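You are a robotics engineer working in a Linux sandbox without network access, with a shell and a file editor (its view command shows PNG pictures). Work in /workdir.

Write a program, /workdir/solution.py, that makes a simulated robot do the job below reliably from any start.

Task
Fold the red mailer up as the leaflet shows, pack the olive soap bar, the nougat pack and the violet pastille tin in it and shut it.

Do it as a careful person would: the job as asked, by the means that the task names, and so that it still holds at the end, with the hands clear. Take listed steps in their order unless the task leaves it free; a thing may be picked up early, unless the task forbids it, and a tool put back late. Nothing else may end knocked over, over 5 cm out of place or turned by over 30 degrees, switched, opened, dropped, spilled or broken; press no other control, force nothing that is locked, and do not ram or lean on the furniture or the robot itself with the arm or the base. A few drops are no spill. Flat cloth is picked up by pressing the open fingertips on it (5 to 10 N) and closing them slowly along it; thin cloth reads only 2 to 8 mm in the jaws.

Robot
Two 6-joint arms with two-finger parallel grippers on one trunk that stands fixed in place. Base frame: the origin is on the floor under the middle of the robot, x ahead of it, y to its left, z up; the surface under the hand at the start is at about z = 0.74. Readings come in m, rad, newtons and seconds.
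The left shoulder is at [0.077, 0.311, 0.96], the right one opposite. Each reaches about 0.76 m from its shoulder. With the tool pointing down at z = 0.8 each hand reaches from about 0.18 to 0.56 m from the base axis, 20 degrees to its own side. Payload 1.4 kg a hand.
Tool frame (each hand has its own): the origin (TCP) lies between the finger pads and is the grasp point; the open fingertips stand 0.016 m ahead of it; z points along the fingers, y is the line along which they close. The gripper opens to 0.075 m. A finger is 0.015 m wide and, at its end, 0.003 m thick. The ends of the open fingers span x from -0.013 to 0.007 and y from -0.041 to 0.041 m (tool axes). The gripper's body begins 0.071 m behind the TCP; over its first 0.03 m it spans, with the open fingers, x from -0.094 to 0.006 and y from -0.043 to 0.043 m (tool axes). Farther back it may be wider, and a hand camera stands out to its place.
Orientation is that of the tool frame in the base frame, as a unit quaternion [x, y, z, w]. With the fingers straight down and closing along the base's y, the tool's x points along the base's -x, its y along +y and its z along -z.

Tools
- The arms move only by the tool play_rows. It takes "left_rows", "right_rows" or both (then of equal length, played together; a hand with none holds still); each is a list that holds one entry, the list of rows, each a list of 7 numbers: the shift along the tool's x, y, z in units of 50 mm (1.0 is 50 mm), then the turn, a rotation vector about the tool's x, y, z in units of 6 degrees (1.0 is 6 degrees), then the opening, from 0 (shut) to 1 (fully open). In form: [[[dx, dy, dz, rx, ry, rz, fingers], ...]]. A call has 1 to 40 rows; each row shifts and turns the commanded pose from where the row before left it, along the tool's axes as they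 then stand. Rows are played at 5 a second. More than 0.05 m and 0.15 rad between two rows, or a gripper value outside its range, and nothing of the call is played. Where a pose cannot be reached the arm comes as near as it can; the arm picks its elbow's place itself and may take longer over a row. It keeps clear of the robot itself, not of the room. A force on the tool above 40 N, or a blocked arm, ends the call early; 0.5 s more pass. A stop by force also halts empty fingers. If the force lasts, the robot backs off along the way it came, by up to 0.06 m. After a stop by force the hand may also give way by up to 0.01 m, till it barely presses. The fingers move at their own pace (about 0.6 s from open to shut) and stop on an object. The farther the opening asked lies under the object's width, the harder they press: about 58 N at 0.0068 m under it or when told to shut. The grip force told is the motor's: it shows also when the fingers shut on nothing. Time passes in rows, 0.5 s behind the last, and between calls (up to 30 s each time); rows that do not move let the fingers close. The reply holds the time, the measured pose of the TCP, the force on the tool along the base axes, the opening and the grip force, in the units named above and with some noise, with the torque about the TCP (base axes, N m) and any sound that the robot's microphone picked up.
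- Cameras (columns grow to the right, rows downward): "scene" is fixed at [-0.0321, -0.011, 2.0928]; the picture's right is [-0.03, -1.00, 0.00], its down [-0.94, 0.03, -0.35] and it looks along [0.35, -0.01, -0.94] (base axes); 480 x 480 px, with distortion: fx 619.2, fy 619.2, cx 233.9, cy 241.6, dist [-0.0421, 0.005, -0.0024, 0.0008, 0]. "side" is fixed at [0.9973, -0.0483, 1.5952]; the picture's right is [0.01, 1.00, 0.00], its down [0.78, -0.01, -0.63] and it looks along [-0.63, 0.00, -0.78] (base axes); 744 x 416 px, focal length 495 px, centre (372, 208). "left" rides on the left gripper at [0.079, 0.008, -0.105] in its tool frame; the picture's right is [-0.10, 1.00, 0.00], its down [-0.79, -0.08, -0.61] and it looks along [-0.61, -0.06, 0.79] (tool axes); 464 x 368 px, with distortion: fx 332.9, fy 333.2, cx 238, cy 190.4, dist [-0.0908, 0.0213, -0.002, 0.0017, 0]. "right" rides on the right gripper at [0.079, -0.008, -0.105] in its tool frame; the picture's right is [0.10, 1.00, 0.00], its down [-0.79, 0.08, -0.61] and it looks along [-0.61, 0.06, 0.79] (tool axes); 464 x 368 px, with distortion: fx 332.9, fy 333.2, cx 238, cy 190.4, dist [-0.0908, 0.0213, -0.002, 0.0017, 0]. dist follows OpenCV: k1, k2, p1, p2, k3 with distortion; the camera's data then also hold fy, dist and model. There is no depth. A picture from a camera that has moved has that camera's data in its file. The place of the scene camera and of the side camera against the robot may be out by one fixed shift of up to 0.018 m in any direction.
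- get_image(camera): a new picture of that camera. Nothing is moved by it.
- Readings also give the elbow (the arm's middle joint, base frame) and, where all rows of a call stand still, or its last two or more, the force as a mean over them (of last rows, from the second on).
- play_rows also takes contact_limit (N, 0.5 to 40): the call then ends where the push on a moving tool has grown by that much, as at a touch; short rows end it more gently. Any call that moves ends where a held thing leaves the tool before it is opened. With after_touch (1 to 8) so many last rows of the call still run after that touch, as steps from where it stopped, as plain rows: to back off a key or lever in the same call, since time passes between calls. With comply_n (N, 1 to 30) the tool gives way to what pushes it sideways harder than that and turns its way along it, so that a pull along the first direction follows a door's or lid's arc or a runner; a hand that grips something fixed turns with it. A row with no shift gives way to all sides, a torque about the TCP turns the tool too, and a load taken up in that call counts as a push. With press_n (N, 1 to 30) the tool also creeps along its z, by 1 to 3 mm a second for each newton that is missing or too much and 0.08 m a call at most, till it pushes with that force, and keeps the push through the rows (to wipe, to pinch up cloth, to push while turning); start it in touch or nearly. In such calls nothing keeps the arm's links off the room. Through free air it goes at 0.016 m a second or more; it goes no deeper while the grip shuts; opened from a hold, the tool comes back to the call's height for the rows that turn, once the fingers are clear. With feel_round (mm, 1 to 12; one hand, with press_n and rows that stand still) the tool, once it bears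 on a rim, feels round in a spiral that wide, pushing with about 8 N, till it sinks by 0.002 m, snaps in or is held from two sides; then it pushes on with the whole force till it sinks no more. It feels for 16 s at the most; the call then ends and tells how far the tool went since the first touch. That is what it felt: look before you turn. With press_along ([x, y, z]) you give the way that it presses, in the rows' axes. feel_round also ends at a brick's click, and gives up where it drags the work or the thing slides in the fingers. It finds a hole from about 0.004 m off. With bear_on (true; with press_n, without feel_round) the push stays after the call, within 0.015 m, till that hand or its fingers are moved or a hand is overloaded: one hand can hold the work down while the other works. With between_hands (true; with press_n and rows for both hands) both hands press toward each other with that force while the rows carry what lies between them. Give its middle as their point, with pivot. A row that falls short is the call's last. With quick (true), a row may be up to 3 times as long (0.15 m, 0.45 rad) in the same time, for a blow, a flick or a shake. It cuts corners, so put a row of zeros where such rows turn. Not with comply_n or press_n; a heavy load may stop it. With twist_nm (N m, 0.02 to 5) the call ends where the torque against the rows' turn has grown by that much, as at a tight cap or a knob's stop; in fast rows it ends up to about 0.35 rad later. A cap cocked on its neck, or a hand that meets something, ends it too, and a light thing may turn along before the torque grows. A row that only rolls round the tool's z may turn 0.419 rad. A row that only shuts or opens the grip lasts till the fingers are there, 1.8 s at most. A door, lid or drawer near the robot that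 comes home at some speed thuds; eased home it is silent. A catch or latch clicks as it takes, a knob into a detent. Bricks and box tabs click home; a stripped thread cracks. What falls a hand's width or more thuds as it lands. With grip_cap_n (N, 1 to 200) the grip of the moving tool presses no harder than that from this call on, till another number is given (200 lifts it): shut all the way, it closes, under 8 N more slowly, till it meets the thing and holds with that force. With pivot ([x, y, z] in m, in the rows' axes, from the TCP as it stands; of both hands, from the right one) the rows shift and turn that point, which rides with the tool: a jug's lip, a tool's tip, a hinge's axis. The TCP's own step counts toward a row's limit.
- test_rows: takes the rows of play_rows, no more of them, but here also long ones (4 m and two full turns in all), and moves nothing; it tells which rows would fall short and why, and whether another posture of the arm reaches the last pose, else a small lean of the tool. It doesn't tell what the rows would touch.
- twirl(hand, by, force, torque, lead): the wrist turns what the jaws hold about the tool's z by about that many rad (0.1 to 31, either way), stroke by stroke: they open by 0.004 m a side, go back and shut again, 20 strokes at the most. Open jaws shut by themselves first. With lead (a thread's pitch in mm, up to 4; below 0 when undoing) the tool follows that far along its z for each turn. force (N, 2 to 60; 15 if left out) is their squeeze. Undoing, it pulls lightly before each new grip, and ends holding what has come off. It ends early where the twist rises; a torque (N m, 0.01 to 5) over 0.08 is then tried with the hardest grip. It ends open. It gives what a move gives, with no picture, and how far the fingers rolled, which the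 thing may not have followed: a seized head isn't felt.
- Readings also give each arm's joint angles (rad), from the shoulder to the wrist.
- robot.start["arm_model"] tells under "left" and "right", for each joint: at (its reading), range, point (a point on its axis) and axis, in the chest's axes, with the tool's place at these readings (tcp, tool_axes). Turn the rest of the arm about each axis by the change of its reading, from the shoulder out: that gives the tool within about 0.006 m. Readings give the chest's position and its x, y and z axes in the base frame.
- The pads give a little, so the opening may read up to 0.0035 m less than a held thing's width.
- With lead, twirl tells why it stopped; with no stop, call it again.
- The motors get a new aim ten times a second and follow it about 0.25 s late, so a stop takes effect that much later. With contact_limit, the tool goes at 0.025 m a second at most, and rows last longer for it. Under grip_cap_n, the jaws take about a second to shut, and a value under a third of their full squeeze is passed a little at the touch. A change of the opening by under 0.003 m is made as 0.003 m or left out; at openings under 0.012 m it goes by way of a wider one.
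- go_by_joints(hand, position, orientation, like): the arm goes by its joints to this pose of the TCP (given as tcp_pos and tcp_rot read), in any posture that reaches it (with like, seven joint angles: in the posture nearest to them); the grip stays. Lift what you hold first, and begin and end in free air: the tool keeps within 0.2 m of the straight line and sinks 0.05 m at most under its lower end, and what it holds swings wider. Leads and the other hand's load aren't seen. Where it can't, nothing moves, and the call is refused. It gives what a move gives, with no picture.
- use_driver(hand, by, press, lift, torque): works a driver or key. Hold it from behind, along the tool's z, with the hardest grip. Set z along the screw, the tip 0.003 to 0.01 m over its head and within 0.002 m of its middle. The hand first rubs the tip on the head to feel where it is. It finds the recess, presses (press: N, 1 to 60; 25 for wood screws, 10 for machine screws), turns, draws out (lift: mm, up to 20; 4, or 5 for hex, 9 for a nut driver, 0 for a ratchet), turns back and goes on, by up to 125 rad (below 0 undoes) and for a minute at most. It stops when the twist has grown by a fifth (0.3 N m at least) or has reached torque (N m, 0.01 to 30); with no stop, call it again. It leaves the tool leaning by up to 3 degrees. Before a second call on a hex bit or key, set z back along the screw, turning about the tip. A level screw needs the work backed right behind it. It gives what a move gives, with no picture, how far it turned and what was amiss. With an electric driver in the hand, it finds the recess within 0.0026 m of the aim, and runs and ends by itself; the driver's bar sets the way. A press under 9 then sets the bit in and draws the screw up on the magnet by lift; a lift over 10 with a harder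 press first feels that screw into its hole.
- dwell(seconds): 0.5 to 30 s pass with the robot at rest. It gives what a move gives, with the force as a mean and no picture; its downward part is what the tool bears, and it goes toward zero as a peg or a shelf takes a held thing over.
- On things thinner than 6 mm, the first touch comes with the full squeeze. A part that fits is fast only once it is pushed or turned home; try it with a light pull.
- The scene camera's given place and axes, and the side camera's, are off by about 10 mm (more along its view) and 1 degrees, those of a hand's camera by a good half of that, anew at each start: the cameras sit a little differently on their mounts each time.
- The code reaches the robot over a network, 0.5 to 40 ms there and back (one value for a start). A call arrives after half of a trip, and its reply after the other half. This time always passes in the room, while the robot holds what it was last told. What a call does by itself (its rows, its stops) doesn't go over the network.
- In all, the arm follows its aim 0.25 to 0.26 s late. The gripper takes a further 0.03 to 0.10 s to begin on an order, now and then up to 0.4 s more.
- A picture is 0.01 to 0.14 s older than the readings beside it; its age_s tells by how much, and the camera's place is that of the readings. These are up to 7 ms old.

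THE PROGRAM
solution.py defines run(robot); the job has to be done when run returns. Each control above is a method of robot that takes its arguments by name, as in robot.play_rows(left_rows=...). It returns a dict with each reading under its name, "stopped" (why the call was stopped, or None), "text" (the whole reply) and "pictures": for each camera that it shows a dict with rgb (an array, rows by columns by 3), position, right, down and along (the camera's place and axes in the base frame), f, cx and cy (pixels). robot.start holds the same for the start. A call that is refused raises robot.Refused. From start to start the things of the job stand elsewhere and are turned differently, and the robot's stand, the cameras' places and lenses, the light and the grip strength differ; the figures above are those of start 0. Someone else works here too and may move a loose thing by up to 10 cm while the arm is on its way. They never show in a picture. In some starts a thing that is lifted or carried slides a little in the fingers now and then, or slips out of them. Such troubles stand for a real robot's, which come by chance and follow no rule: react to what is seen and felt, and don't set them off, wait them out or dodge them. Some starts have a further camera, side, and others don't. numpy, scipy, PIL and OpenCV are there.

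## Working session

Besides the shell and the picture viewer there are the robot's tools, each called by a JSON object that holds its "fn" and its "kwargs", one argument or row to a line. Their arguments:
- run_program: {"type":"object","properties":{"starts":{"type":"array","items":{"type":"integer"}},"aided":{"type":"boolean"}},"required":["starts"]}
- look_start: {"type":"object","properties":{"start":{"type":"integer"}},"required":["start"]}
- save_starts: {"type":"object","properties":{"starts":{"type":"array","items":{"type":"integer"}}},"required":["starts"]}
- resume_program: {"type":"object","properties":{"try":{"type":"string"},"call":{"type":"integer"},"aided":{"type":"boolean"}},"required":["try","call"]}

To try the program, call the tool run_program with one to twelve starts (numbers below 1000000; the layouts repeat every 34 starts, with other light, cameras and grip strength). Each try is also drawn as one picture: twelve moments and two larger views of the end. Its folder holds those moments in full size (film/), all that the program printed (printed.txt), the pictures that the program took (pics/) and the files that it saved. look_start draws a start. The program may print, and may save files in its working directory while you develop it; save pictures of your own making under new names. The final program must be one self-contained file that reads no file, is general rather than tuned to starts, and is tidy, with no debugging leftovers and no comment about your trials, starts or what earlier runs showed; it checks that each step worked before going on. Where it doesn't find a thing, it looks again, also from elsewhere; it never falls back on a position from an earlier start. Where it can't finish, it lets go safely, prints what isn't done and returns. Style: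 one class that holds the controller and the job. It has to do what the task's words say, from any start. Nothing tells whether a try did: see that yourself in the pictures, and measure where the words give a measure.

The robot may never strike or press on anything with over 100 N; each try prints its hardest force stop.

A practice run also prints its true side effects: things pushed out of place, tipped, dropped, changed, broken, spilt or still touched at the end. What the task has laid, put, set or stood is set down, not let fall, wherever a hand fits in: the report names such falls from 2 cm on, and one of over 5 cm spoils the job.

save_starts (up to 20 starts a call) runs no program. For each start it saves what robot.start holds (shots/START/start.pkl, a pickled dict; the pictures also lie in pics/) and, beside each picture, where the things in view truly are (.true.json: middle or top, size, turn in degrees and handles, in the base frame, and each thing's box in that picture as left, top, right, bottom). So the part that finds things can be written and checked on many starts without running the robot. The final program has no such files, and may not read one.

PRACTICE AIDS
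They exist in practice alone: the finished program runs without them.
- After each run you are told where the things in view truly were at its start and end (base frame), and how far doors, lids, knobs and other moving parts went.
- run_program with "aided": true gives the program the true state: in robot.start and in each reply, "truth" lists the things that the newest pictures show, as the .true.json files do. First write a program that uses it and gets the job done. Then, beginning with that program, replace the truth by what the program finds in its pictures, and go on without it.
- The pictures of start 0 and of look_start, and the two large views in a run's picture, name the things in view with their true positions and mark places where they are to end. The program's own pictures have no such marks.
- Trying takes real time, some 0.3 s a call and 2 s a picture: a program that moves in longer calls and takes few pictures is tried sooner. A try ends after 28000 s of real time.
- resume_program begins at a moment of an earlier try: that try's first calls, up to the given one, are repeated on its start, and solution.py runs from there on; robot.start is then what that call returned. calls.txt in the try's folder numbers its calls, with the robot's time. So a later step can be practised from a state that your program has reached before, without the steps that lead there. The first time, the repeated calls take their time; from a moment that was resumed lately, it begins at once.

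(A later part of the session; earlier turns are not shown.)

```bash
cd /workdir; ls; ls src dev; wc -l src/* dev/*.py
```

```text
__pycache__
dev
pics
runs
shots
solution.py
src
start0
tmp
dev:
base.py
e1.py
e2.py
e3.py
e4.py
fake.py
harness.py
kin.py
lg
mk.py
mk.sh
mont.py
x1.py
x2.py
x3.py

src:
00_head.py
10_arm.py
15_hand.py
20_see.py
30_cal.py
40_fold.py
  107 src/00_head.py
  182 src/10_arm.py
   21 src/15_hand.py
  181 src/20_see.py
  135 src/30_cal.py
   29 src/40_fold.py
   76 dev/base.py
   11 dev/e1.py
   22 dev/e2.py
   14 dev/e3.py
   30 dev/e4.py
   47 dev/fake.py
   57 dev/harness.py
   39 dev/kin.py
   12 dev/mk.py
   18 dev/mont.py
    7 dev/x1.py
   15 dev/x2.py
   20 dev/x3.py
 1023 total
```

```bash
cd /workdir; cat src/00_head* src/10_arm* src/15_hand*
```

```text
"""Folds the red mailer as its leaflet shows, packs the three goods into it and shuts it.

Places on the mailer are given in its own frame: a runs from the middle of the floor toward the lid, b to the left,
z up from the table. Angles are in degrees unless they are joint angles.
"""
import itertools
import re

import cv2
import numpy as np
from scipy.ndimage import map_coordinates
from scipy.optimize import least_squares
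from scipy.spatial.transform import Rotation

TABLE = 0.74
CARD = 0.003
SIDE = {'left': 1.0, 'right': -1.0}
OTHER = {'left': 'right', 'right': 'left'}

# The arm: joint ranges, link masses (kg), and how far each joint gives under load unseen by its motor (rad per N m).
JOINT_LOW = np.array([-2.583, -1.536, 0.035, -1.536, 0.035, -2.059])
JOINT_HIGH = np.array([3.019, 2.059, 3.054, 1.536, 3.107, 2.059])
LINK_MASS = np.array([1.2, 1.0, 0.4, 0.8])
JOINT_GIVE = np.radians([0.0, 0.06, 0.1, 0.35, 0.0, 0.0])
TOOL_DOWN = np.diag([-1.0, 1.0, -1.0])
TIP = np.array([0.001, 0.0, 0.016])
WRIST_TO_TIP = np.array([0.044, 0.0, 0.1663]) + TIP
JAW = 0.075


def turn(axis, degrees):
    """Rotation matrix about an axis, given as 'x', 'y', 'z' or a unit vector."""
    axis = np.eye(3)['xyz'.index(axis)] if isinstance(axis, str) else np.asarray(axis, float)
    return cv2.Rodrigues(axis * np.radians(degrees))[0]


def spin(vector):
    """Rotation matrix of a rotation vector."""
    return cv2.Rodrigues(np.asarray(vector, float))[0]


def spin_of(matrix):
    """Rotation vector of a rotation matrix."""
    return Rotation.from_matrix(matrix).as_rotvec()


def wrap(degrees, period=360.0):
    return (degrees + period / 2) % period - period / 2


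def cutting_pattern():
    """Each panel's parent, the way (a, b) it points from its crease, the crease's place and its outline, in metres."""
    def whole(half):
        return half + [(a, -b) for a, b in reversed(half) if b]

    notch = [(-106.6, 0), (-108.3, 6), (-112.6, 9.6), (-117.2, 10.5)]
    panels = {
        'floor': (None, (0, 0), 0, whole([(-54, 93.3), (54, 93.3)])),
        'front': ('floor', (-1, 0), 54, whole(notch + [(-117.2, 90), (-54, 90)])),
        'back': ('floor', (1, 0), 54, whole([(54, 90), (117, 90)])),
        'lid': ('back', (1, 0), 117, whole([(117, 82), (221.6, 82)])),
        'flap': ('lid', (1, 0), 221.6,
                 whole([(221.6, 77.7), (259, 77.7), (270, 74.2), (277.3, 65.6), (279.5, 56.4)])),
    }
    ear = [(56.8, 90), (56.8, 136), (61, 140.1), (99.3, 140.1), (113.6, 114.8), (115.2, 90)]
    halves = {
        'front ear': ('front', 90, [(-a, b) for a, b in ear]),
        'back ear': ('back', 90, ear),
        'outer': ('floor', 93.3, [(-55.8, 93.3), (-55.8, 157.5), (55.8, 157.5), (55.8, 93.3)]),
        'top': ('{} outer', 156.3, [(-51.8, 156.3), (-51.6, 163), (51.6, 163), (51.8, 156.3)]),
        'inner': ('{} top', 163, [(-51.6, 163), (-48.5, 223.8), (48.5, 223.8), (51.6, 163)]),
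        'wing': ('lid', 82, [(118.3, 82), (119.7, 90), (124.8, 101), (134, 113.2), (148, 125.8), (164.2, 136.3),
                             (197, 136.3), (216, 82)]),
    }
    for (side, sign), (name, (parent, crease, outline)) in itertools.product(SIDE.items(), halves.items()):
        panels[f'{side} {name}'] = (parent.format(side), (0, sign), crease, [(a, sign * b) for a, b in outline])
    return {name: (parent, np.array([*way, 0.0]), crease / 1000, np.array([(a, b, 0.0) for a, b in outline]) / 1000)
            for name, (parent, way, crease, outline) in panels.items()}


PANELS = cutting_pattern()


class Unfinished(Exception):
    """A step of the job could not be made to work."""


class MailerJob:
    def __init__(self, robot):
        self.robot = robot
        self.reading = robot.start
        self.offset = {hand: np.zeros(6) for hand in SIDE}
        self.base = {hand: (np.zeros(3), np.eye(3)) for hand in SIDE}
        self.sent = {hand: self.read_pose(hand) for hand in SIDE}
        self.trim = {hand: np.zeros(3) for hand in SIDE}
        self.goal = {hand: (*self.pose(hand), self.reading[f'{hand}_grip_width'] / JAW) for hand in SIDE}
        self.sounds = []
        self.mount = {}
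        for name, picture in robot.start['pictures'].items():
            place, axes = self.stated_pose(picture)
            tip, tool = self.read_pose(name) if name in SIDE else (np.zeros(3), np.eye(3))
            self.mount[name] = (tool.T @ (place - tip), tool.T @ axes)
        self.fixed = [name for name in self.mount if name not in SIDE]
        self.box = np.zeros(3)
        self.fold = dict.fromkeys(PANELS, 0.0)
        self.rim = self.rim_points()

    # ------------------------------------------------------------------ the arms' geometry

    @staticmethod
    def forward(hand, joints):
        """Fingertip, tool axes and the places of shoulder, elbow and both wrist joints at these joint angles."""
        s = SIDE[hand]
        axes = spin([0, 0, -s * joints[0]])
        shoulder = np.array([0.06, 0.3 * s, 0.96]) + axes @ [0.02, 0, 0]
        axes = axes @ spin([0, joints[1], 0])
        elbow = shoulder + axes @ [0, 0, 0.264]
        axes = axes @ spin([0, joints[2] - np.pi / 2, 0])
        knuckle = elbow + axes @ [0.245, 0, 0.06]
        axes = axes @ spin([0, joints[3] - np.pi / 2, 0])
        wrist = knuckle + axes @ [0, 0, -0.074]
        axes = axes @ spin([s * (joints[4] - np.pi / 2), 0, 0]) @ spin([0, 0, s * joints[5]]) @ TOOL_DOWN
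        return wrist + axes @ WRIST_TO_TIP, axes, np.array([shoulder, elbow, knuckle, wrist])

    @staticmethod
    def inverse(hand, tip, axes):
        """Joint angles for a pose, and what is left of the arm's stretch (m; below zero: out of reach)."""
        s = SIDE[hand]
        wrist = tip - axes @ WRIST_TO_TIP - [0.06, 0.3 * s, 0.96]
        swing = np.arctan2(wrist[1], wrist[0])
        rest = spin([0, 0, -swing]) @ axes @ TOOL_DOWN
        pitch = np.arctan2(rest[0, 2], rest[2, 2])
        lean = -np.arcsin(np.clip(rest[1, 2], -1, 1))
        roll = np.arctan2(rest[1, 0], rest[1, 1])
        out = np.hypot(wrist[0], wrist[1]) - 0.02 + 0.074 * np.sin(pitch)
        up = wrist[2] + 0.074 * np.cos(pitch)
        upper, lower, span = 0.264, np.hypot(0.245, 0.06), np.hypot(out, up)
        bend = np.arccos(np.clip((span ** 2 - upper ** 2 - lower ** 2) / (2 * upper * lower), -1, 1))
        lift = np.arctan2(out, up) - np.arctan2(lower * np.sin(bend), upper + lower * np.cos(bend))
        elbow = bend + np.arctan2(0.06, 0.245)
        joints = np.array([-s * swing, lift, elbow, pitch + np.pi - lift - elbow, np.pi / 2 + s * lean, s * roll])
        return joints, upper + lower - span

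    def sag(self, hand, joints):
        """How far the links hang beyond their motors under their own weight."""
        _, axes, chain = self.forward(hand, joints)
        centres = np.vstack([(chain[:-1] + chain[1:]) / 2, chain[3] + axes @ [0.01, 0, 0.06]])
        outward = spin([0, 0, -SIDE[hand] * joints[0]])[:, 0]
        torque = [9.81 * LINK_MASS[i:] @ ((centres[i:] - chain[i]) @ outward) for i in range(3)]
        return JOINT_GIVE * [0, *torque, 0, 0]

    def read_joints(self, hand):
        return np.delete(self.reading[f'{hand}_joint angles'], 2)

    def read_pose(self, hand):
        """The fingertip's pose as the motors tell it."""
        return self.forward(hand, self.read_joints(hand))[:2]

    def true_pose(self, hand, joints):
        """The fingertip's true pose at these angles of the motors."""
        tip, axes, _ = self.forward(hand, joints + self.offset[hand] + self.sag(hand, joints))
        shift, tilt = self.base[hand]
        return shift + tilt @ tip, tilt @ axes

    def pose(self, hand):
        return self.true_pose(hand, self.read_joints(hand))

    def motor_joints(self, hand, tip, axes):
        """The motors' angles that bring the fingertip truly to a pose, and the least room (rad) to any limit."""
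        shift, tilt = self.base[hand]
        joints, stretch = self.inverse(hand, tilt.T @ (tip - shift), tilt.T @ axes)
        joints = joints - self.offset[hand] - self.sag(hand, joints)
        elbow_room = joints[2] - np.arctan2(0.06, 0.245) - 0.2 if stretch > 0 else -0.2 + 10 * stretch
        return joints, min((joints - JOINT_LOW).min(), (JOINT_HIGH - joints).min(), elbow_room)

    # ------------------------------------------------------------------ moving

    def take(self, reply):
        if 'left_tcp_pos' in reply:
            self.reading = reply
        self.sounds += re.findall(r'(?im)^.*(?:click|thud).*$', reply['text'])
        return reply

    def force(self, hand):
        return np.array(self.reading[f'{hand}_ft_force'])

    def width(self, hand):
        return self.reading[f'{hand}_grip_width']

    def wait(self, seconds):
        self.take(self.robot.dwell(seconds=seconds))

    def command(self, hand, tip, axes):
        """The pose to ask of the motors so that the fingertip truly comes to this one."""
        return self.forward(hand, self.motor_joints(hand, tip + self.trim[hand], axes)[0])[:2]

    def play(self, paths, **options):
        """Plays a list of poses (tip, axes, opening) for each hand, one a row. False if the robot stopped early."""
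        count = max(map(len, paths.values()))
        rows = {hand: [] for hand in paths}
        for index in range(count):
            steps = {}
            for hand, path in paths.items():
                self.goal[hand] = path[min(index, len(path) - 1)]
                (was_tip, was_axes), (tip, axes) = self.sent[hand], self.command(hand, *self.goal[hand][:2])
                steps[hand] = (was_axes.T @ (tip - axes @ TIP - was_tip + was_axes @ TIP), spin_of(was_axes.T @ axes))
                self.sent[hand] = (tip, axes)
            parts = 1 + int(max(max(np.linalg.norm(shift) / 0.048, np.linalg.norm(rotation) / 0.145)
                                for shift, rotation in steps.values()))
            for hand, (shift, rotation) in steps.items():
                rows[hand] += [[*(spin(-rotation * part / parts) @ shift / parts / 0.05).tolist(),
                                *(np.degrees(rotation) / parts / 6).tolist(), float(np.clip(self.goal[hand][2], 0, 1))]
                               for part in range(parts)]
        for first in range(0, len(rows[hand]), 40):
            reply = self.take(self.robot.play_rows(**{f'{hand}_rows': [rows[hand][first:first + 40]] for hand in rows},
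                                                   **options))
            if reply['stopped']:
                for hand in rows:
                    self.sent[hand] = self.read_pose(hand)
                    self.goal[hand] = (*self.pose(hand), self.goal[hand][2])
                return False
        return True

    def line(self, hand, way, step=0.02, swing=6.0):
        """Poses along straight lines through the way's poses; None, or a part left out, keeps what was."""
        tip, axes, opening = self.goal[hand]
        path = []
        for pose in way:
            to_tip, to_axes, to_opening = (old if new is None else new
                                           for old, new in itertools.zip_longest((tip, axes, opening), pose))
            rotation = spin_of(axes.T @ to_axes)
            count = int(np.ceil(max(np.linalg.norm(to_tip - tip) / step,
                                    np.degrees(np.linalg.norm(rotation)) / swing, 1) - 1e-6))
            path += [(tip + (to_tip - tip) * t, axes @ spin(rotation * t), opening + (to_opening - opening) * t)
                     for t in np.arange(1, count + 1) / count]
            tip, axes, opening = np.array(to_tip, float), to_axes, to_opening
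        return path

    def move(self, hand, *way, step=0.02, **options):
        return self.play({hand: self.line(hand, way, step)}, **options)

    def shift(self, hand, by, step=0.02):
        return self.move(hand, (self.goal[hand][0] + by,), step=step)

    def grip(self, hand, opening, **options):
        return self.play({hand: [(*self.goal[hand][:2], opening)] * 2}, **options)

    def sweep(self, hand, start, end):
        """Poses between two, evenly in the joints, so that no joint passes its limit on the way."""
        first, last = (self.motor_joints(hand, *pose[:2])[0] for pose in (start, end))
        poses = [self.true_pose(hand, first + (last - first) * t) for t in np.linspace(0, 1, 21)]
        pace = max(max(np.linalg.norm(b[0] - a[0]) / 0.04, np.linalg.norm(spin_of(a[1].T @ b[1])) / 0.13)
                   for a, b in zip(poses, poses[1:]))
        return [(*self.true_pose(hand, first + (last - first) * t), start[2] + (end[2] - start[2]) * t)
                for t in np.linspace(0, 1, int(20 * pace) + 2)[1:]]

    def settle(self, hand, within=0.0012):
        """In free air: trims the command till the hand has truly come to its goal."""
        for _ in range(3):
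            miss = self.goal[hand][0] - self.pose(hand)[0]
            if np.linalg.norm(miss) < within or np.linalg.norm(miss) > 0.025:
                return
            self.trim[hand] = np.clip(self.trim[hand] + miss, -0.015, 0.015)
            self.play({hand: [self.goal[hand]]})

    def park(self, *hands):
        self.play({hand: self.sweep(hand, self.goal[hand],
                                    (np.array([0.25, 0.44 * SIDE[hand], 0.97]), TOOL_DOWN, 1.0))
                   for hand in hands})

    def travel(self, hand, pose, height=0.13, approach=0.03):
        """Up to a clear height, across, and down to a pose."""
        tip, axes, opening = self.goal[hand]
        raised = (np.array([tip[0], tip[1], max(tip[2], TABLE + height)]), axes, opening)
        over = (np.array([pose[0][0], pose[0][1], max(pose[0][2], TABLE + height)]), pose[1], pose[2])
        path = self.line(hand, [raised], approach) + self.sweep(hand, raised, over)
        self.goal[hand] = over
        self.play({hand: path + self.line(hand, [pose], approach)})

    def aim(self, yaw=0.0, pitch=0.0, roll=0.0):
        """Tool axes as lean gives them, in the mailer's frame."""
        return self.lean(yaw + self.box[2], pitch, roll)

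    def hold(self, hand, a, b, axes, z=CARD, depth=0.022):
        """Presses the shut fingers on the card; the arm's give makes that about ten newtons."""
        self.travel(hand, (self.at(a, b, z + 0.012), axes, 0.0))
        self.settle(hand, 0.003)
        self.move(hand, (self.at(a, b, z - depth),), step=0.006)

    # ------------------------------------------------------------------ the hand's shape

    @staticmethod
    def finger_points(opening):
        """Points on both fingers, in tool axes from between the tips."""
        back = np.arange(0, 0.0661, 0.003)
        wide = np.interp(back, [0, 0.03, 0.048, 0.06, 0.066], [0.01, 0.036, 0.055, 0.075, 0.098])
        thick = np.interp(back, [0, 0.025, 0.05, 0.066], [0.0025, 0.007, 0.014, 0.021])
        return np.array([(0.005 - w * i, side * (opening * JAW / 2 + t * j), -s)
                         for s, w, t in zip(back, wide, thick) for i in np.linspace(0, 1, 5) for j in (0, 1)
                         for side in (-1, 1)])

    @staticmethod
    def body_points():
        """Points on the gripper's body, the wrist and the camera's arm, in tool axes from between the tips."""
        block = itertools.product(np.linspace(-0.095, 0.005, 7), np.linspace(-0.043, 0.043, 6), (-0.075, -0.1, -0.117))
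        ring = [(np.cos(t), np.sin(t)) for t in np.arange(8) * np.pi / 4]
        wrist = [(-0.045 + 0.033 * c, 0.033 * s, -z) for c, s in ring for z in (0.135, 0.16, 0.185, 0.21)]
        arm = [(x, 0.02 * c, -0.135 + 0.02 * s) for c, s in ring for x in (0.0, 0.025, 0.05, 0.075, 0.1)]
        return np.array([*block, *wrist, *arm])
```

```bash
cd /workdir; cat src/20_see* src/30_cal* src/40_fold*
```

```text
    # ------------------------------------------------------------------ the mailer's model

    @staticmethod
    def rim_points():
        """For each panel, points along its outline with the way out of the panel at each."""
        rim = {}
        for name, (_, _, _, outline) in PANELS.items():
            sense = np.sign(cv2.contourArea(outline[:, :2].astype('f'), oriented=True))
            points, ways = [], []
            for a, b in zip(outline, np.roll(outline, -1, axis=0)):
                length = np.linalg.norm(b - a)
                count = max(1, int(length / 0.004) - 1)
                points += [a + (b - a) * (i + 1) / (count + 1) for i in range(count)]
                ways += [sense * np.cross(b - a, [0, 0, 1]) / length] * count
            rim[name] = (np.array(points), np.array(ways))
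        return rim

    def frames(self, box=None, fold=None):
        """For each panel, the rotation and shift that take points of the flat pattern to where they are."""
        box = self.box if box is None else box
        fold = fold or self.fold
        frames = {}
        for name, (parent, way, crease, _) in PANELS.items():
            if parent is None:
                frames[name] = (turn('z', box[2]), np.array([box[0], box[1], TABLE + CARD / 2]))
            else:
                axes, origin = frames[parent]
                bend = turn([way[1], -way[0], 0], fold[name])
                frames[name] = (axes @ bend, origin + axes @ (crease * (way - bend @ way)))
        return frames

    def at(self, a, b, z):
        """A place of the mailer's frame in the base frame."""
        return np.array([self.box[0], self.box[1], TABLE]) + turn('z', self.box[2]) @ [a, b, z]

    # ------------------------------------------------------------------ pictures

    @staticmethod
    def stated_pose(picture):
        u, _, v = np.linalg.svd(np.array([picture['right'], picture['down'], picture['along']]).T)
        return np.array(picture['position']), u @ v

    def view(self, name, picture):
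        """A picture with its camera's true pose and its colours as log ratios, which shade hardly changes."""
        light = cv2.GaussianBlur(picture['rgb'].astype('f'), (0, 0), 0.6) + 4
        red_green, green_blue = np.log(light[..., 0] / light[..., 1]), np.log(light[..., 1] / light[..., 2])
        view = dict(picture, name=name, light=light, red_green=red_green, green_blue=green_blue,
                    red=(red_green > 0.56) & (red_green - green_blue > 0.3) & (green_blue > -0.2),
                    wood=(red_green > 0.08) & (red_green < 0.5) & (green_blue > np.maximum(0.24, red_green - 0.03)),
                    joints=self.read_joints(name) if name in SIDE else None)
        self.place_camera(view)
        return view

    def place_camera(self, view):
        name = view['name']
        tip, tool = self.true_pose(name, view['joints']) if name in SIDE else (np.zeros(3), np.eye(3))
        view['place'], view['axes'] = tip + tool @ self.mount[name][0], tool @ self.mount[name][1]

    def look(self, name):
        return self.view(name, self.take(self.robot.get_image(camera=name))['pictures'][name])

    @staticmethod
    def project(view, points, pose=None):
        """Pixels of points; those behind the camera or far to its side come out well off the picture."""
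        place, axes = pose or (view['place'], view['axes'])
        seen = (points - place) @ axes
        depth = np.maximum(seen[..., 2], 0.005)
        x, y = np.clip(seen[..., 0] / depth, -5, 5), np.clip(seen[..., 1] / depth, -5, 5)
        k1, k2, p1, p2, k3 = view.get('dist', np.zeros(5))
        r2 = np.minimum(x * x + y * y, 1.5)
        radial = 1 + r2 * (k1 + r2 * (k2 + r2 * k3))
        x, y = x * radial + 2 * p1 * x * y + p2 * (r2 + 2 * x * x), y * radial + p1 * (r2 + 2 * y * y) + 2 * p2 * x * y
        return np.stack([view['f'] * x + view['cx'], view.get('fy', view['f']) * y + view['cy']], axis=-1)

    @staticmethod
    def sample(image, pixels):
        return map_coordinates(image.astype('f', copy=False), [pixels[..., 1], pixels[..., 0]], order=1)

    def from_above(self, view, image, xs, ys, height=0.0):
        """An image of the view laid out on a level plane, rows along x and columns along y."""
        x, y = np.meshgrid(xs, ys, indexing='ij')
        return self.sample(image, self.project(view, np.stack([x, y, np.full_like(x, TABLE + height)], axis=-1)))

    def silhouette(self, view, frames):
        mask = np.zeros(view['red'].shape, 'u1')
        for name, (axes, origin) in frames.items():
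            pixels = self.project(view, self.rim[name][0] @ axes.T + origin)
            cv2.fillPoly(mask, [np.round(pixels * 8).astype('i')], 1, shift=3)
            cv2.fillPoly(mask, [np.round(self.project(view, PANELS[name][3] @ axes.T + origin) * 8).astype('i')], 1,
                         shift=3)
        return mask

    def edges(self, view, frames, reach):
        """Matches the model's outline with the nearest places, within reach pixels, where red gives way to table.

        Gives each match's panel, its point in the flat pattern, the pixel found and the edge's normal there."""
        names, flat, points, out = [], [], [], []
        for index, (name, (axes, origin)) in enumerate(frames.items()):
            rim, ways = self.rim[name]
            face = rim + [0, 0, np.sign((view['place'] - origin) @ axes[:, 2]) * CARD / 2]
            names.append(np.full(len(rim), index))
            flat.append(face)
            points.append(face @ axes.T + origin)
            out.append(np.stack([ways @ axes.T, np.cross(ways, [0, 0, 1]) @ axes.T], axis=1))
        names, flat, points, out = map(np.concatenate, (names, flat, points, out))
        pixels = self.project(view, points)
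        across, along = (self.project(view, points + 0.001 * out[:, i]) - pixels for i in (0, 1))
        normal = along[:, ::-1] * [1, -1] / (np.linalg.norm(along, axis=1)[:, None] + 1e-9)
        normal *= np.sign((normal * across).sum(axis=1))[:, None]
        mask = self.silhouette(view, frames)
        keep = ((pixels > 3) & (pixels < np.array(mask.shape[::-1]) - 4)).all(axis=1)
        keep &= (self.sample(mask, pixels + 3 * normal) < 0.3) & (self.sample(mask, pixels - 3 * normal) > 0.7)
        names, flat, pixels, normal = names[keep], flat[keep], pixels[keep], normal[keep]
        steps = np.arange(-reach - 4, reach + 4.1, 0.5)
        ray = pixels[:, None] + steps[None, :, None] * normal[:, None]
        shade, red, wood = (self.sample(view[key], ray) for key in ('red_green', 'red', 'wood'))
        drop = shade[:, 6:-10] - shade[:, 10:-6]
        score = drop * (red[:, 3:-13] > 0.5) * (np.maximum(wood[:, 12:-4], wood[:, 16:]) > 0.5)
        steps = steps[8:-8]
        best = np.clip((score * (1 - 0.3 * np.abs(steps) / reach)).argmax(axis=1), 1, len(steps) - 2)
        each = np.arange(len(best))
        low, peak, high = (drop[each, best + i] for i in (-1, 0, 1))
        distance = steps[best] + 0.5 * np.clip((low - high) / np.minimum(2 * (low - 2 * peak + high), -1e-6), -1, 1)
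        good = score[each, best] > 0.15
        return names[good], flat[good], (pixels + distance[:, None] * normal)[good], normal[good]

    def misfit(self, view, frames, matches, pose=None):
        """How many pixels each matched point of the model lies from its edge."""
        names, flat, pixels, normal = matches
        axes, origin = (np.array(part)[names] for part in zip(*frames.values()))
        points = np.einsum('nij,nj->ni', axes, flat) + origin
        return ((self.project(view, points, pose) - pixels) * normal).sum(axis=1)

    def find_blank(self, views):
        """Place and heading of the flat blank from scratch, and the share of it that shows red there."""
        cell, half = 0.004, 70
        xs, ys = np.arange(-0.1, 1.1, cell), np.arange(-0.8, 0.8, cell)
        evidence = np.mean([self.from_above(view, view['red'].astype('f') - view['wood'], xs, ys, CARD)
                            for view in views], axis=0).astype('f')
        best = (-np.inf, None)
        for heading in range(-180, 180, 4):
            shape = np.zeros((2 * half + 1,) * 2, 'u1')
            for _, _, _, outline in PANELS.values():
                corners = (outline @ turn('z', heading).T)[:, 1::-1] / cell + half
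                cv2.fillPoly(shape, [np.round(corners).astype('i')], 1)
            pattern = 2 * shape.astype('f') - cv2.dilate(shape, np.ones((13, 13), 'u1'))
            _, score, _, (j, i) = cv2.minMaxLoc(cv2.matchTemplate(evidence, pattern, cv2.TM_CCORR))
            if score > best[0]:
                best = (score, np.array([xs[i + half], ys[j + half], heading]),
                        evidence[i:i + 2 * half + 1, j:j + 2 * half + 1][shape > 0].mean())
        return best[1:]

    def fit_camera(self, view, reaches, slack):
        """Moves a view's camera, by about slack (m, rad), till the model fits; gives the fit's information matrix."""
        frames = self.frames()
        start = (view['place'], view['axes'])
        slack = np.repeat(slack, 3)
        change = np.zeros(6)

        def moved(change):
            return start[0] + change[:3], spin(change[3:]) @ start[1]

        for reach in reaches:
            matches = self.edges(view, frames, reach)
            noise = reach / 5
            change = least_squares(
                lambda x: np.r_[self.robust(self.misfit(view, frames, matches, moved(x)) / noise), x / slack],
                change, x_scale=slack).x
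            view['place'], view['axes'] = moved(change)
        error = self.misfit(view, frames, matches)
        slope = np.array([self.misfit(view, frames, matches, moved(change + 1e-6 * unit)) - error
                          for unit in np.eye(6)]) / 1e-6
        close = np.abs(error) < 1
        view['matched'], view['missed'] = close.sum(), (~close).sum()
        return slope[:, close] @ slope[:, close].T / 0.7 ** 2

    @staticmethod
    def robust(error):
        """Residuals whose squares grow only slowly for outliers."""
        return np.sign(error) * np.sqrt(np.log1p(error ** 2))

    # ------------------------------------------------------------------ calibrating on the flat blank

    @staticmethod
    def lean(yaw=0.0, pitch=0.0, roll=0.0):
        """Tool axes: at zero the fingers point down and close along y, with the camera toward the robot.

        Pitch points them away from the camera, roll to the left of that."""
        return turn('z', yaw) @ turn('y', -pitch) @ turn('x', roll) @ TOOL_DOWN

    def viewpoints(self, hand, count):
        """Poses as unlike each other as may be from which a hand's camera sees much of the blank."""
        s = SIDE[hand]
        place, axes = self.mount[hand]
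        rim = np.vstack([self.rim[name][0] @ frame.T + origin for name, (frame, origin) in self.frames().items()
                         if name not in ('floor', 'back', 'lid')])
        choices = []
        for yaw, (tilt, way), distance, a in itertools.product(
                range(-150, 61, 30), [(0, 0), (35, 0), (35, -50), (35, -100), (55, -100), (35, 60)],
                (0.22, 0.27, 0.32), (-0.02, 0.08)):
            tool = turn([np.sin(np.radians(s * way)), -np.cos(np.radians(way)), 0], tilt) @ self.lean(s * yaw)
            gaze = tool @ [-0.42, 0, 0.91]
            camera = self.at(a, 0, 0) - distance * gaze
            tip = camera - tool @ place
            joints, room = self.motor_joints(hand, tip, tool)
            seen = (rim - camera) @ tool @ axes
            x, y = seen[:, :2].T / np.maximum(seen[:, 2], 1e-3)
            shown = ((np.abs(x) < 0.65) & (y > -0.55) & (y < np.where(np.abs(x) < 0.2, 0.3, -0.05))).mean()
            if (room > 0.15 and gaze[2] < -0.6 and shown > 0.4 and tip[2] > TABLE + 0.09 and camera[0] > 0.22
                    and camera[2] > TABLE + 0.13 and 0.27 < tip[0] < 0.54 and s * tip[1] > -0.22):
                choices.append((shown, joints, (tip, tool, 1.0)))
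        chosen = [max(choices, key=lambda choice: choice[0])] if choices else []
        while 0 < len(chosen) < min(count, len(choices)):
            chosen.append(max(choices, key=lambda choice: choice[0] * min(
                np.linalg.norm((choice[1] - other[1]) * [1, 1, 1, 2, 2, 1]) for other in chosen)))
        route = chosen[:1]
        while len(route) < len(chosen):
            route.append(min((choice for choice in chosen if not any(choice is done for done in route)),
                             key=lambda choice: np.abs(choice[1] - route[-1][1]).max()))
        return [choice[2] for choice in route]

    def fingertips(self, views):
        """Pixels of the two open fingertips, where the pictures of one hand show them against colour."""
        colour = np.max([view['light'][..., 0] - view['light'][..., 2] for view in views], axis=0)
        grey = (colour < 0.45 * np.median(colour[:150])).astype('u1')
        found = []
        for y in (-0.039, 0.039):
            point = np.array([0.0045, y, 0.0])
            column, line = self.project(views[0], point, self.mount[views[0]['name']]).astype(int)
            window = cv2.morphologyEx(grey[line - 40:line + 50, column - 35:column + 35], cv2.MORPH_OPEN,
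                                      np.ones((3, 3), 'u1'))
            lines, columns = np.nonzero(window)
            if len(lines) > 100 and lines.min() > 2:
                found.append((point, np.array([columns[lines < lines.min() + 2].mean() + column - 35,
                                               lines.min() - 0.5 + line - 40])))
        return found

    def solve_calibration(self, shots, stated, tips):
        """Joint offsets, camera mounts and the blank's pose that best explain what the hands' cameras saw.

        A shot is a view, its camera's pose in the blank's frame and the whitener of that pose's error."""
        guess = self.box.copy()
        arm = np.r_[np.radians([0.6, 0.6, 0.6, 4, 1.5, 2.5]), [0.005] * 3, [0.007] * 3, [0.003] * 3, [0.008] * 2]
        slack = np.r_[arm, arm, 0.03, 0.03, 3]

        def apply(x):
            for hand, part in zip(SIDE, x[:-3].reshape(2, -1)):
                self.offset[hand] = part[:6]
                self.mount[hand] = (stated[hand][0] + part[6:9], spin(part[9:12]) @ stated[hand][1])
                # The readings are about right straight ahead of the shoulder, whatever the joints' offsets.
                ahead = np.array([0.35, 0.3 * SIDE[hand], 0.85])
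                tilt = spin([*part[15:], 0])
                tip = self.forward(hand, self.inverse(hand, ahead, TOOL_DOWN)[0] + part[:6])[0]
                self.base[hand] = (ahead + part[12:15] - tilt @ tip, tilt)
            self.box = guess + x[-3:]

        def errors(x):
            apply(x)
            heading, found = turn('z', self.box[2]), []
            for view, (place, axes), whitener in shots:
                self.place_camera(view)
                found.append(whitener @ np.r_[heading.T @ (view['place'] - self.at(0, 0, 0)) - place,
                                              spin_of(heading.T @ view['axes'] @ axes.T)])
            for view, point, pixel in tips:
                found.append((self.project(view, point, self.mount[view['name']]) - pixel) / 1.5)
            return np.concatenate(found)

        x = least_squares(lambda x: np.r_[errors(x), x / slack], np.zeros(len(slack)), x_scale=slack).x
        x = least_squares(lambda x: np.r_[3 * self.robust(errors(x) / 3), x / slack], x, x_scale=slack).x
        misfit = np.sqrt(np.mean(errors(x) ** 2))
        for hand in SIDE:
            self.goal[hand] = (*self.true_pose(hand, self.inverse(hand, *self.sent[hand])[0]), self.goal[hand][2])
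        return misfit

    def shot(self, view, rough):
        """A hand's view of the blank with the camera's pose against it, or None where too little of it shows."""
        if rough:
            seen, _ = self.find_blank([view])
            if abs(wrap(seen[2] - self.box[2])) < 15:
                back = turn('z', self.box[2] - seen[2])
                view['place'] = self.at(0, 0, 0) + back @ (view['place'] - [seen[0], seen[1], TABLE])
                view['axes'] = back @ view['axes']
        information = self.fit_camera(view, (30, 20, 12, 6, 3, 3), (0.015, 0.06))
        if view['matched'] < 60 or view['missed'] > 0.25 * view['matched']:
            return None
        heading = turn('z', self.box[2])
        both = np.kron(np.eye(2), heading)
        spread = both.T @ np.linalg.inv(information + np.eye(6)) @ both + np.diag([0.0007] * 3 + [0.002] * 3) ** 2
        return (view, (heading.T @ (view['place'] - self.at(0, 0, 0)), heading.T @ view['axes']),
                np.linalg.cholesky(np.linalg.inv(spread)).T)

    def calibrate(self):
        """Finds the blank, and on its known outline the true pose of both arms and of every camera."""
        stated = dict(self.mount)
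        self.park(*SIDE)
        fixed = [self.look(name) for name in self.fixed]
        self.box, _ = self.find_blank(fixed)
        shots, tips = [], []
        for hand in SIDE:
            views = []
            for pose in self.viewpoints(hand, 6):
                self.play({hand: self.sweep(hand, self.goal[hand], pose) + [pose] * 2})
                views.append(self.look(hand))
                shot = self.shot(views[-1], rough=not any(done[0]['name'] == hand for done in shots))
                if shot:
                    shots.append(shot)
                    self.solve_calibration(shots, stated, tips)
            tips += [(views[0], *tip) for tip in self.fingertips(views)]
            self.shift(hand, [0, 0, max(0.0, 0.92 - self.goal[hand][0][2])])
            self.park(hand)
        misfit = self.solve_calibration(shots, stated, tips)
        for view in fixed:
            self.fit_camera(view, (20, 12, 6, 3, 3), (0.012, 0.015))
            self.mount[view['name']] = (view['place'], view['axes'])
        return misfit, shots, tips

    # ------------------------------------------------------------------ strokes

    def crease(self, panel, angle):
        """A panel's rotation and shift, as frames gives them, were it folded to this angle."""
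        return self.frames(fold={**self.fold, panel: angle})[panel]

    def behind(self, panel, angle, spot, axes, opening=0.0, fingers=(-1, 1)):
        """The pose in which the fingers, their tips at a spot (a, b) of the pattern, touch a panel from outside."""
        frame, origin = self.crease(panel, angle)
        points = self.finger_points(opening)
        points = points[np.isin(np.sign(points[:, 1] + 1e-9), fingers)]
        points = (points - points[points[:, 2] == 0].mean(axis=0)) @ axes.T @ frame + [*spot, 0]
        over = np.zeros(len(points), bool)
        for name in self.family(panel):
            outline = PANELS[name][3][:, :2].astype('f')
            over |= [cv2.pointPolygonTest(outline, point[:2].tolist(), True) > -0.001 for point in points]
        depth = points[over, 2].max() if over.any() else 0.0
        centre = self.finger_points(opening)
        centre = centre[np.isin(np.sign(centre[:, 1] + 1e-9), fingers) & (centre[:, 2] == 0)].mean(axis=0)
        return origin + frame @ [*spot, -depth - CARD / 2] - axes @ centre, axes, opening

    def family(self, panel):
        """A panel and those that hang on it and still lie in its plane."""
        names = [panel]
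        for name, (parent, *_) in PANELS.items():
            if parent in names and abs(self.fold[name]) < 15:
                names.append(name)
        return names
```

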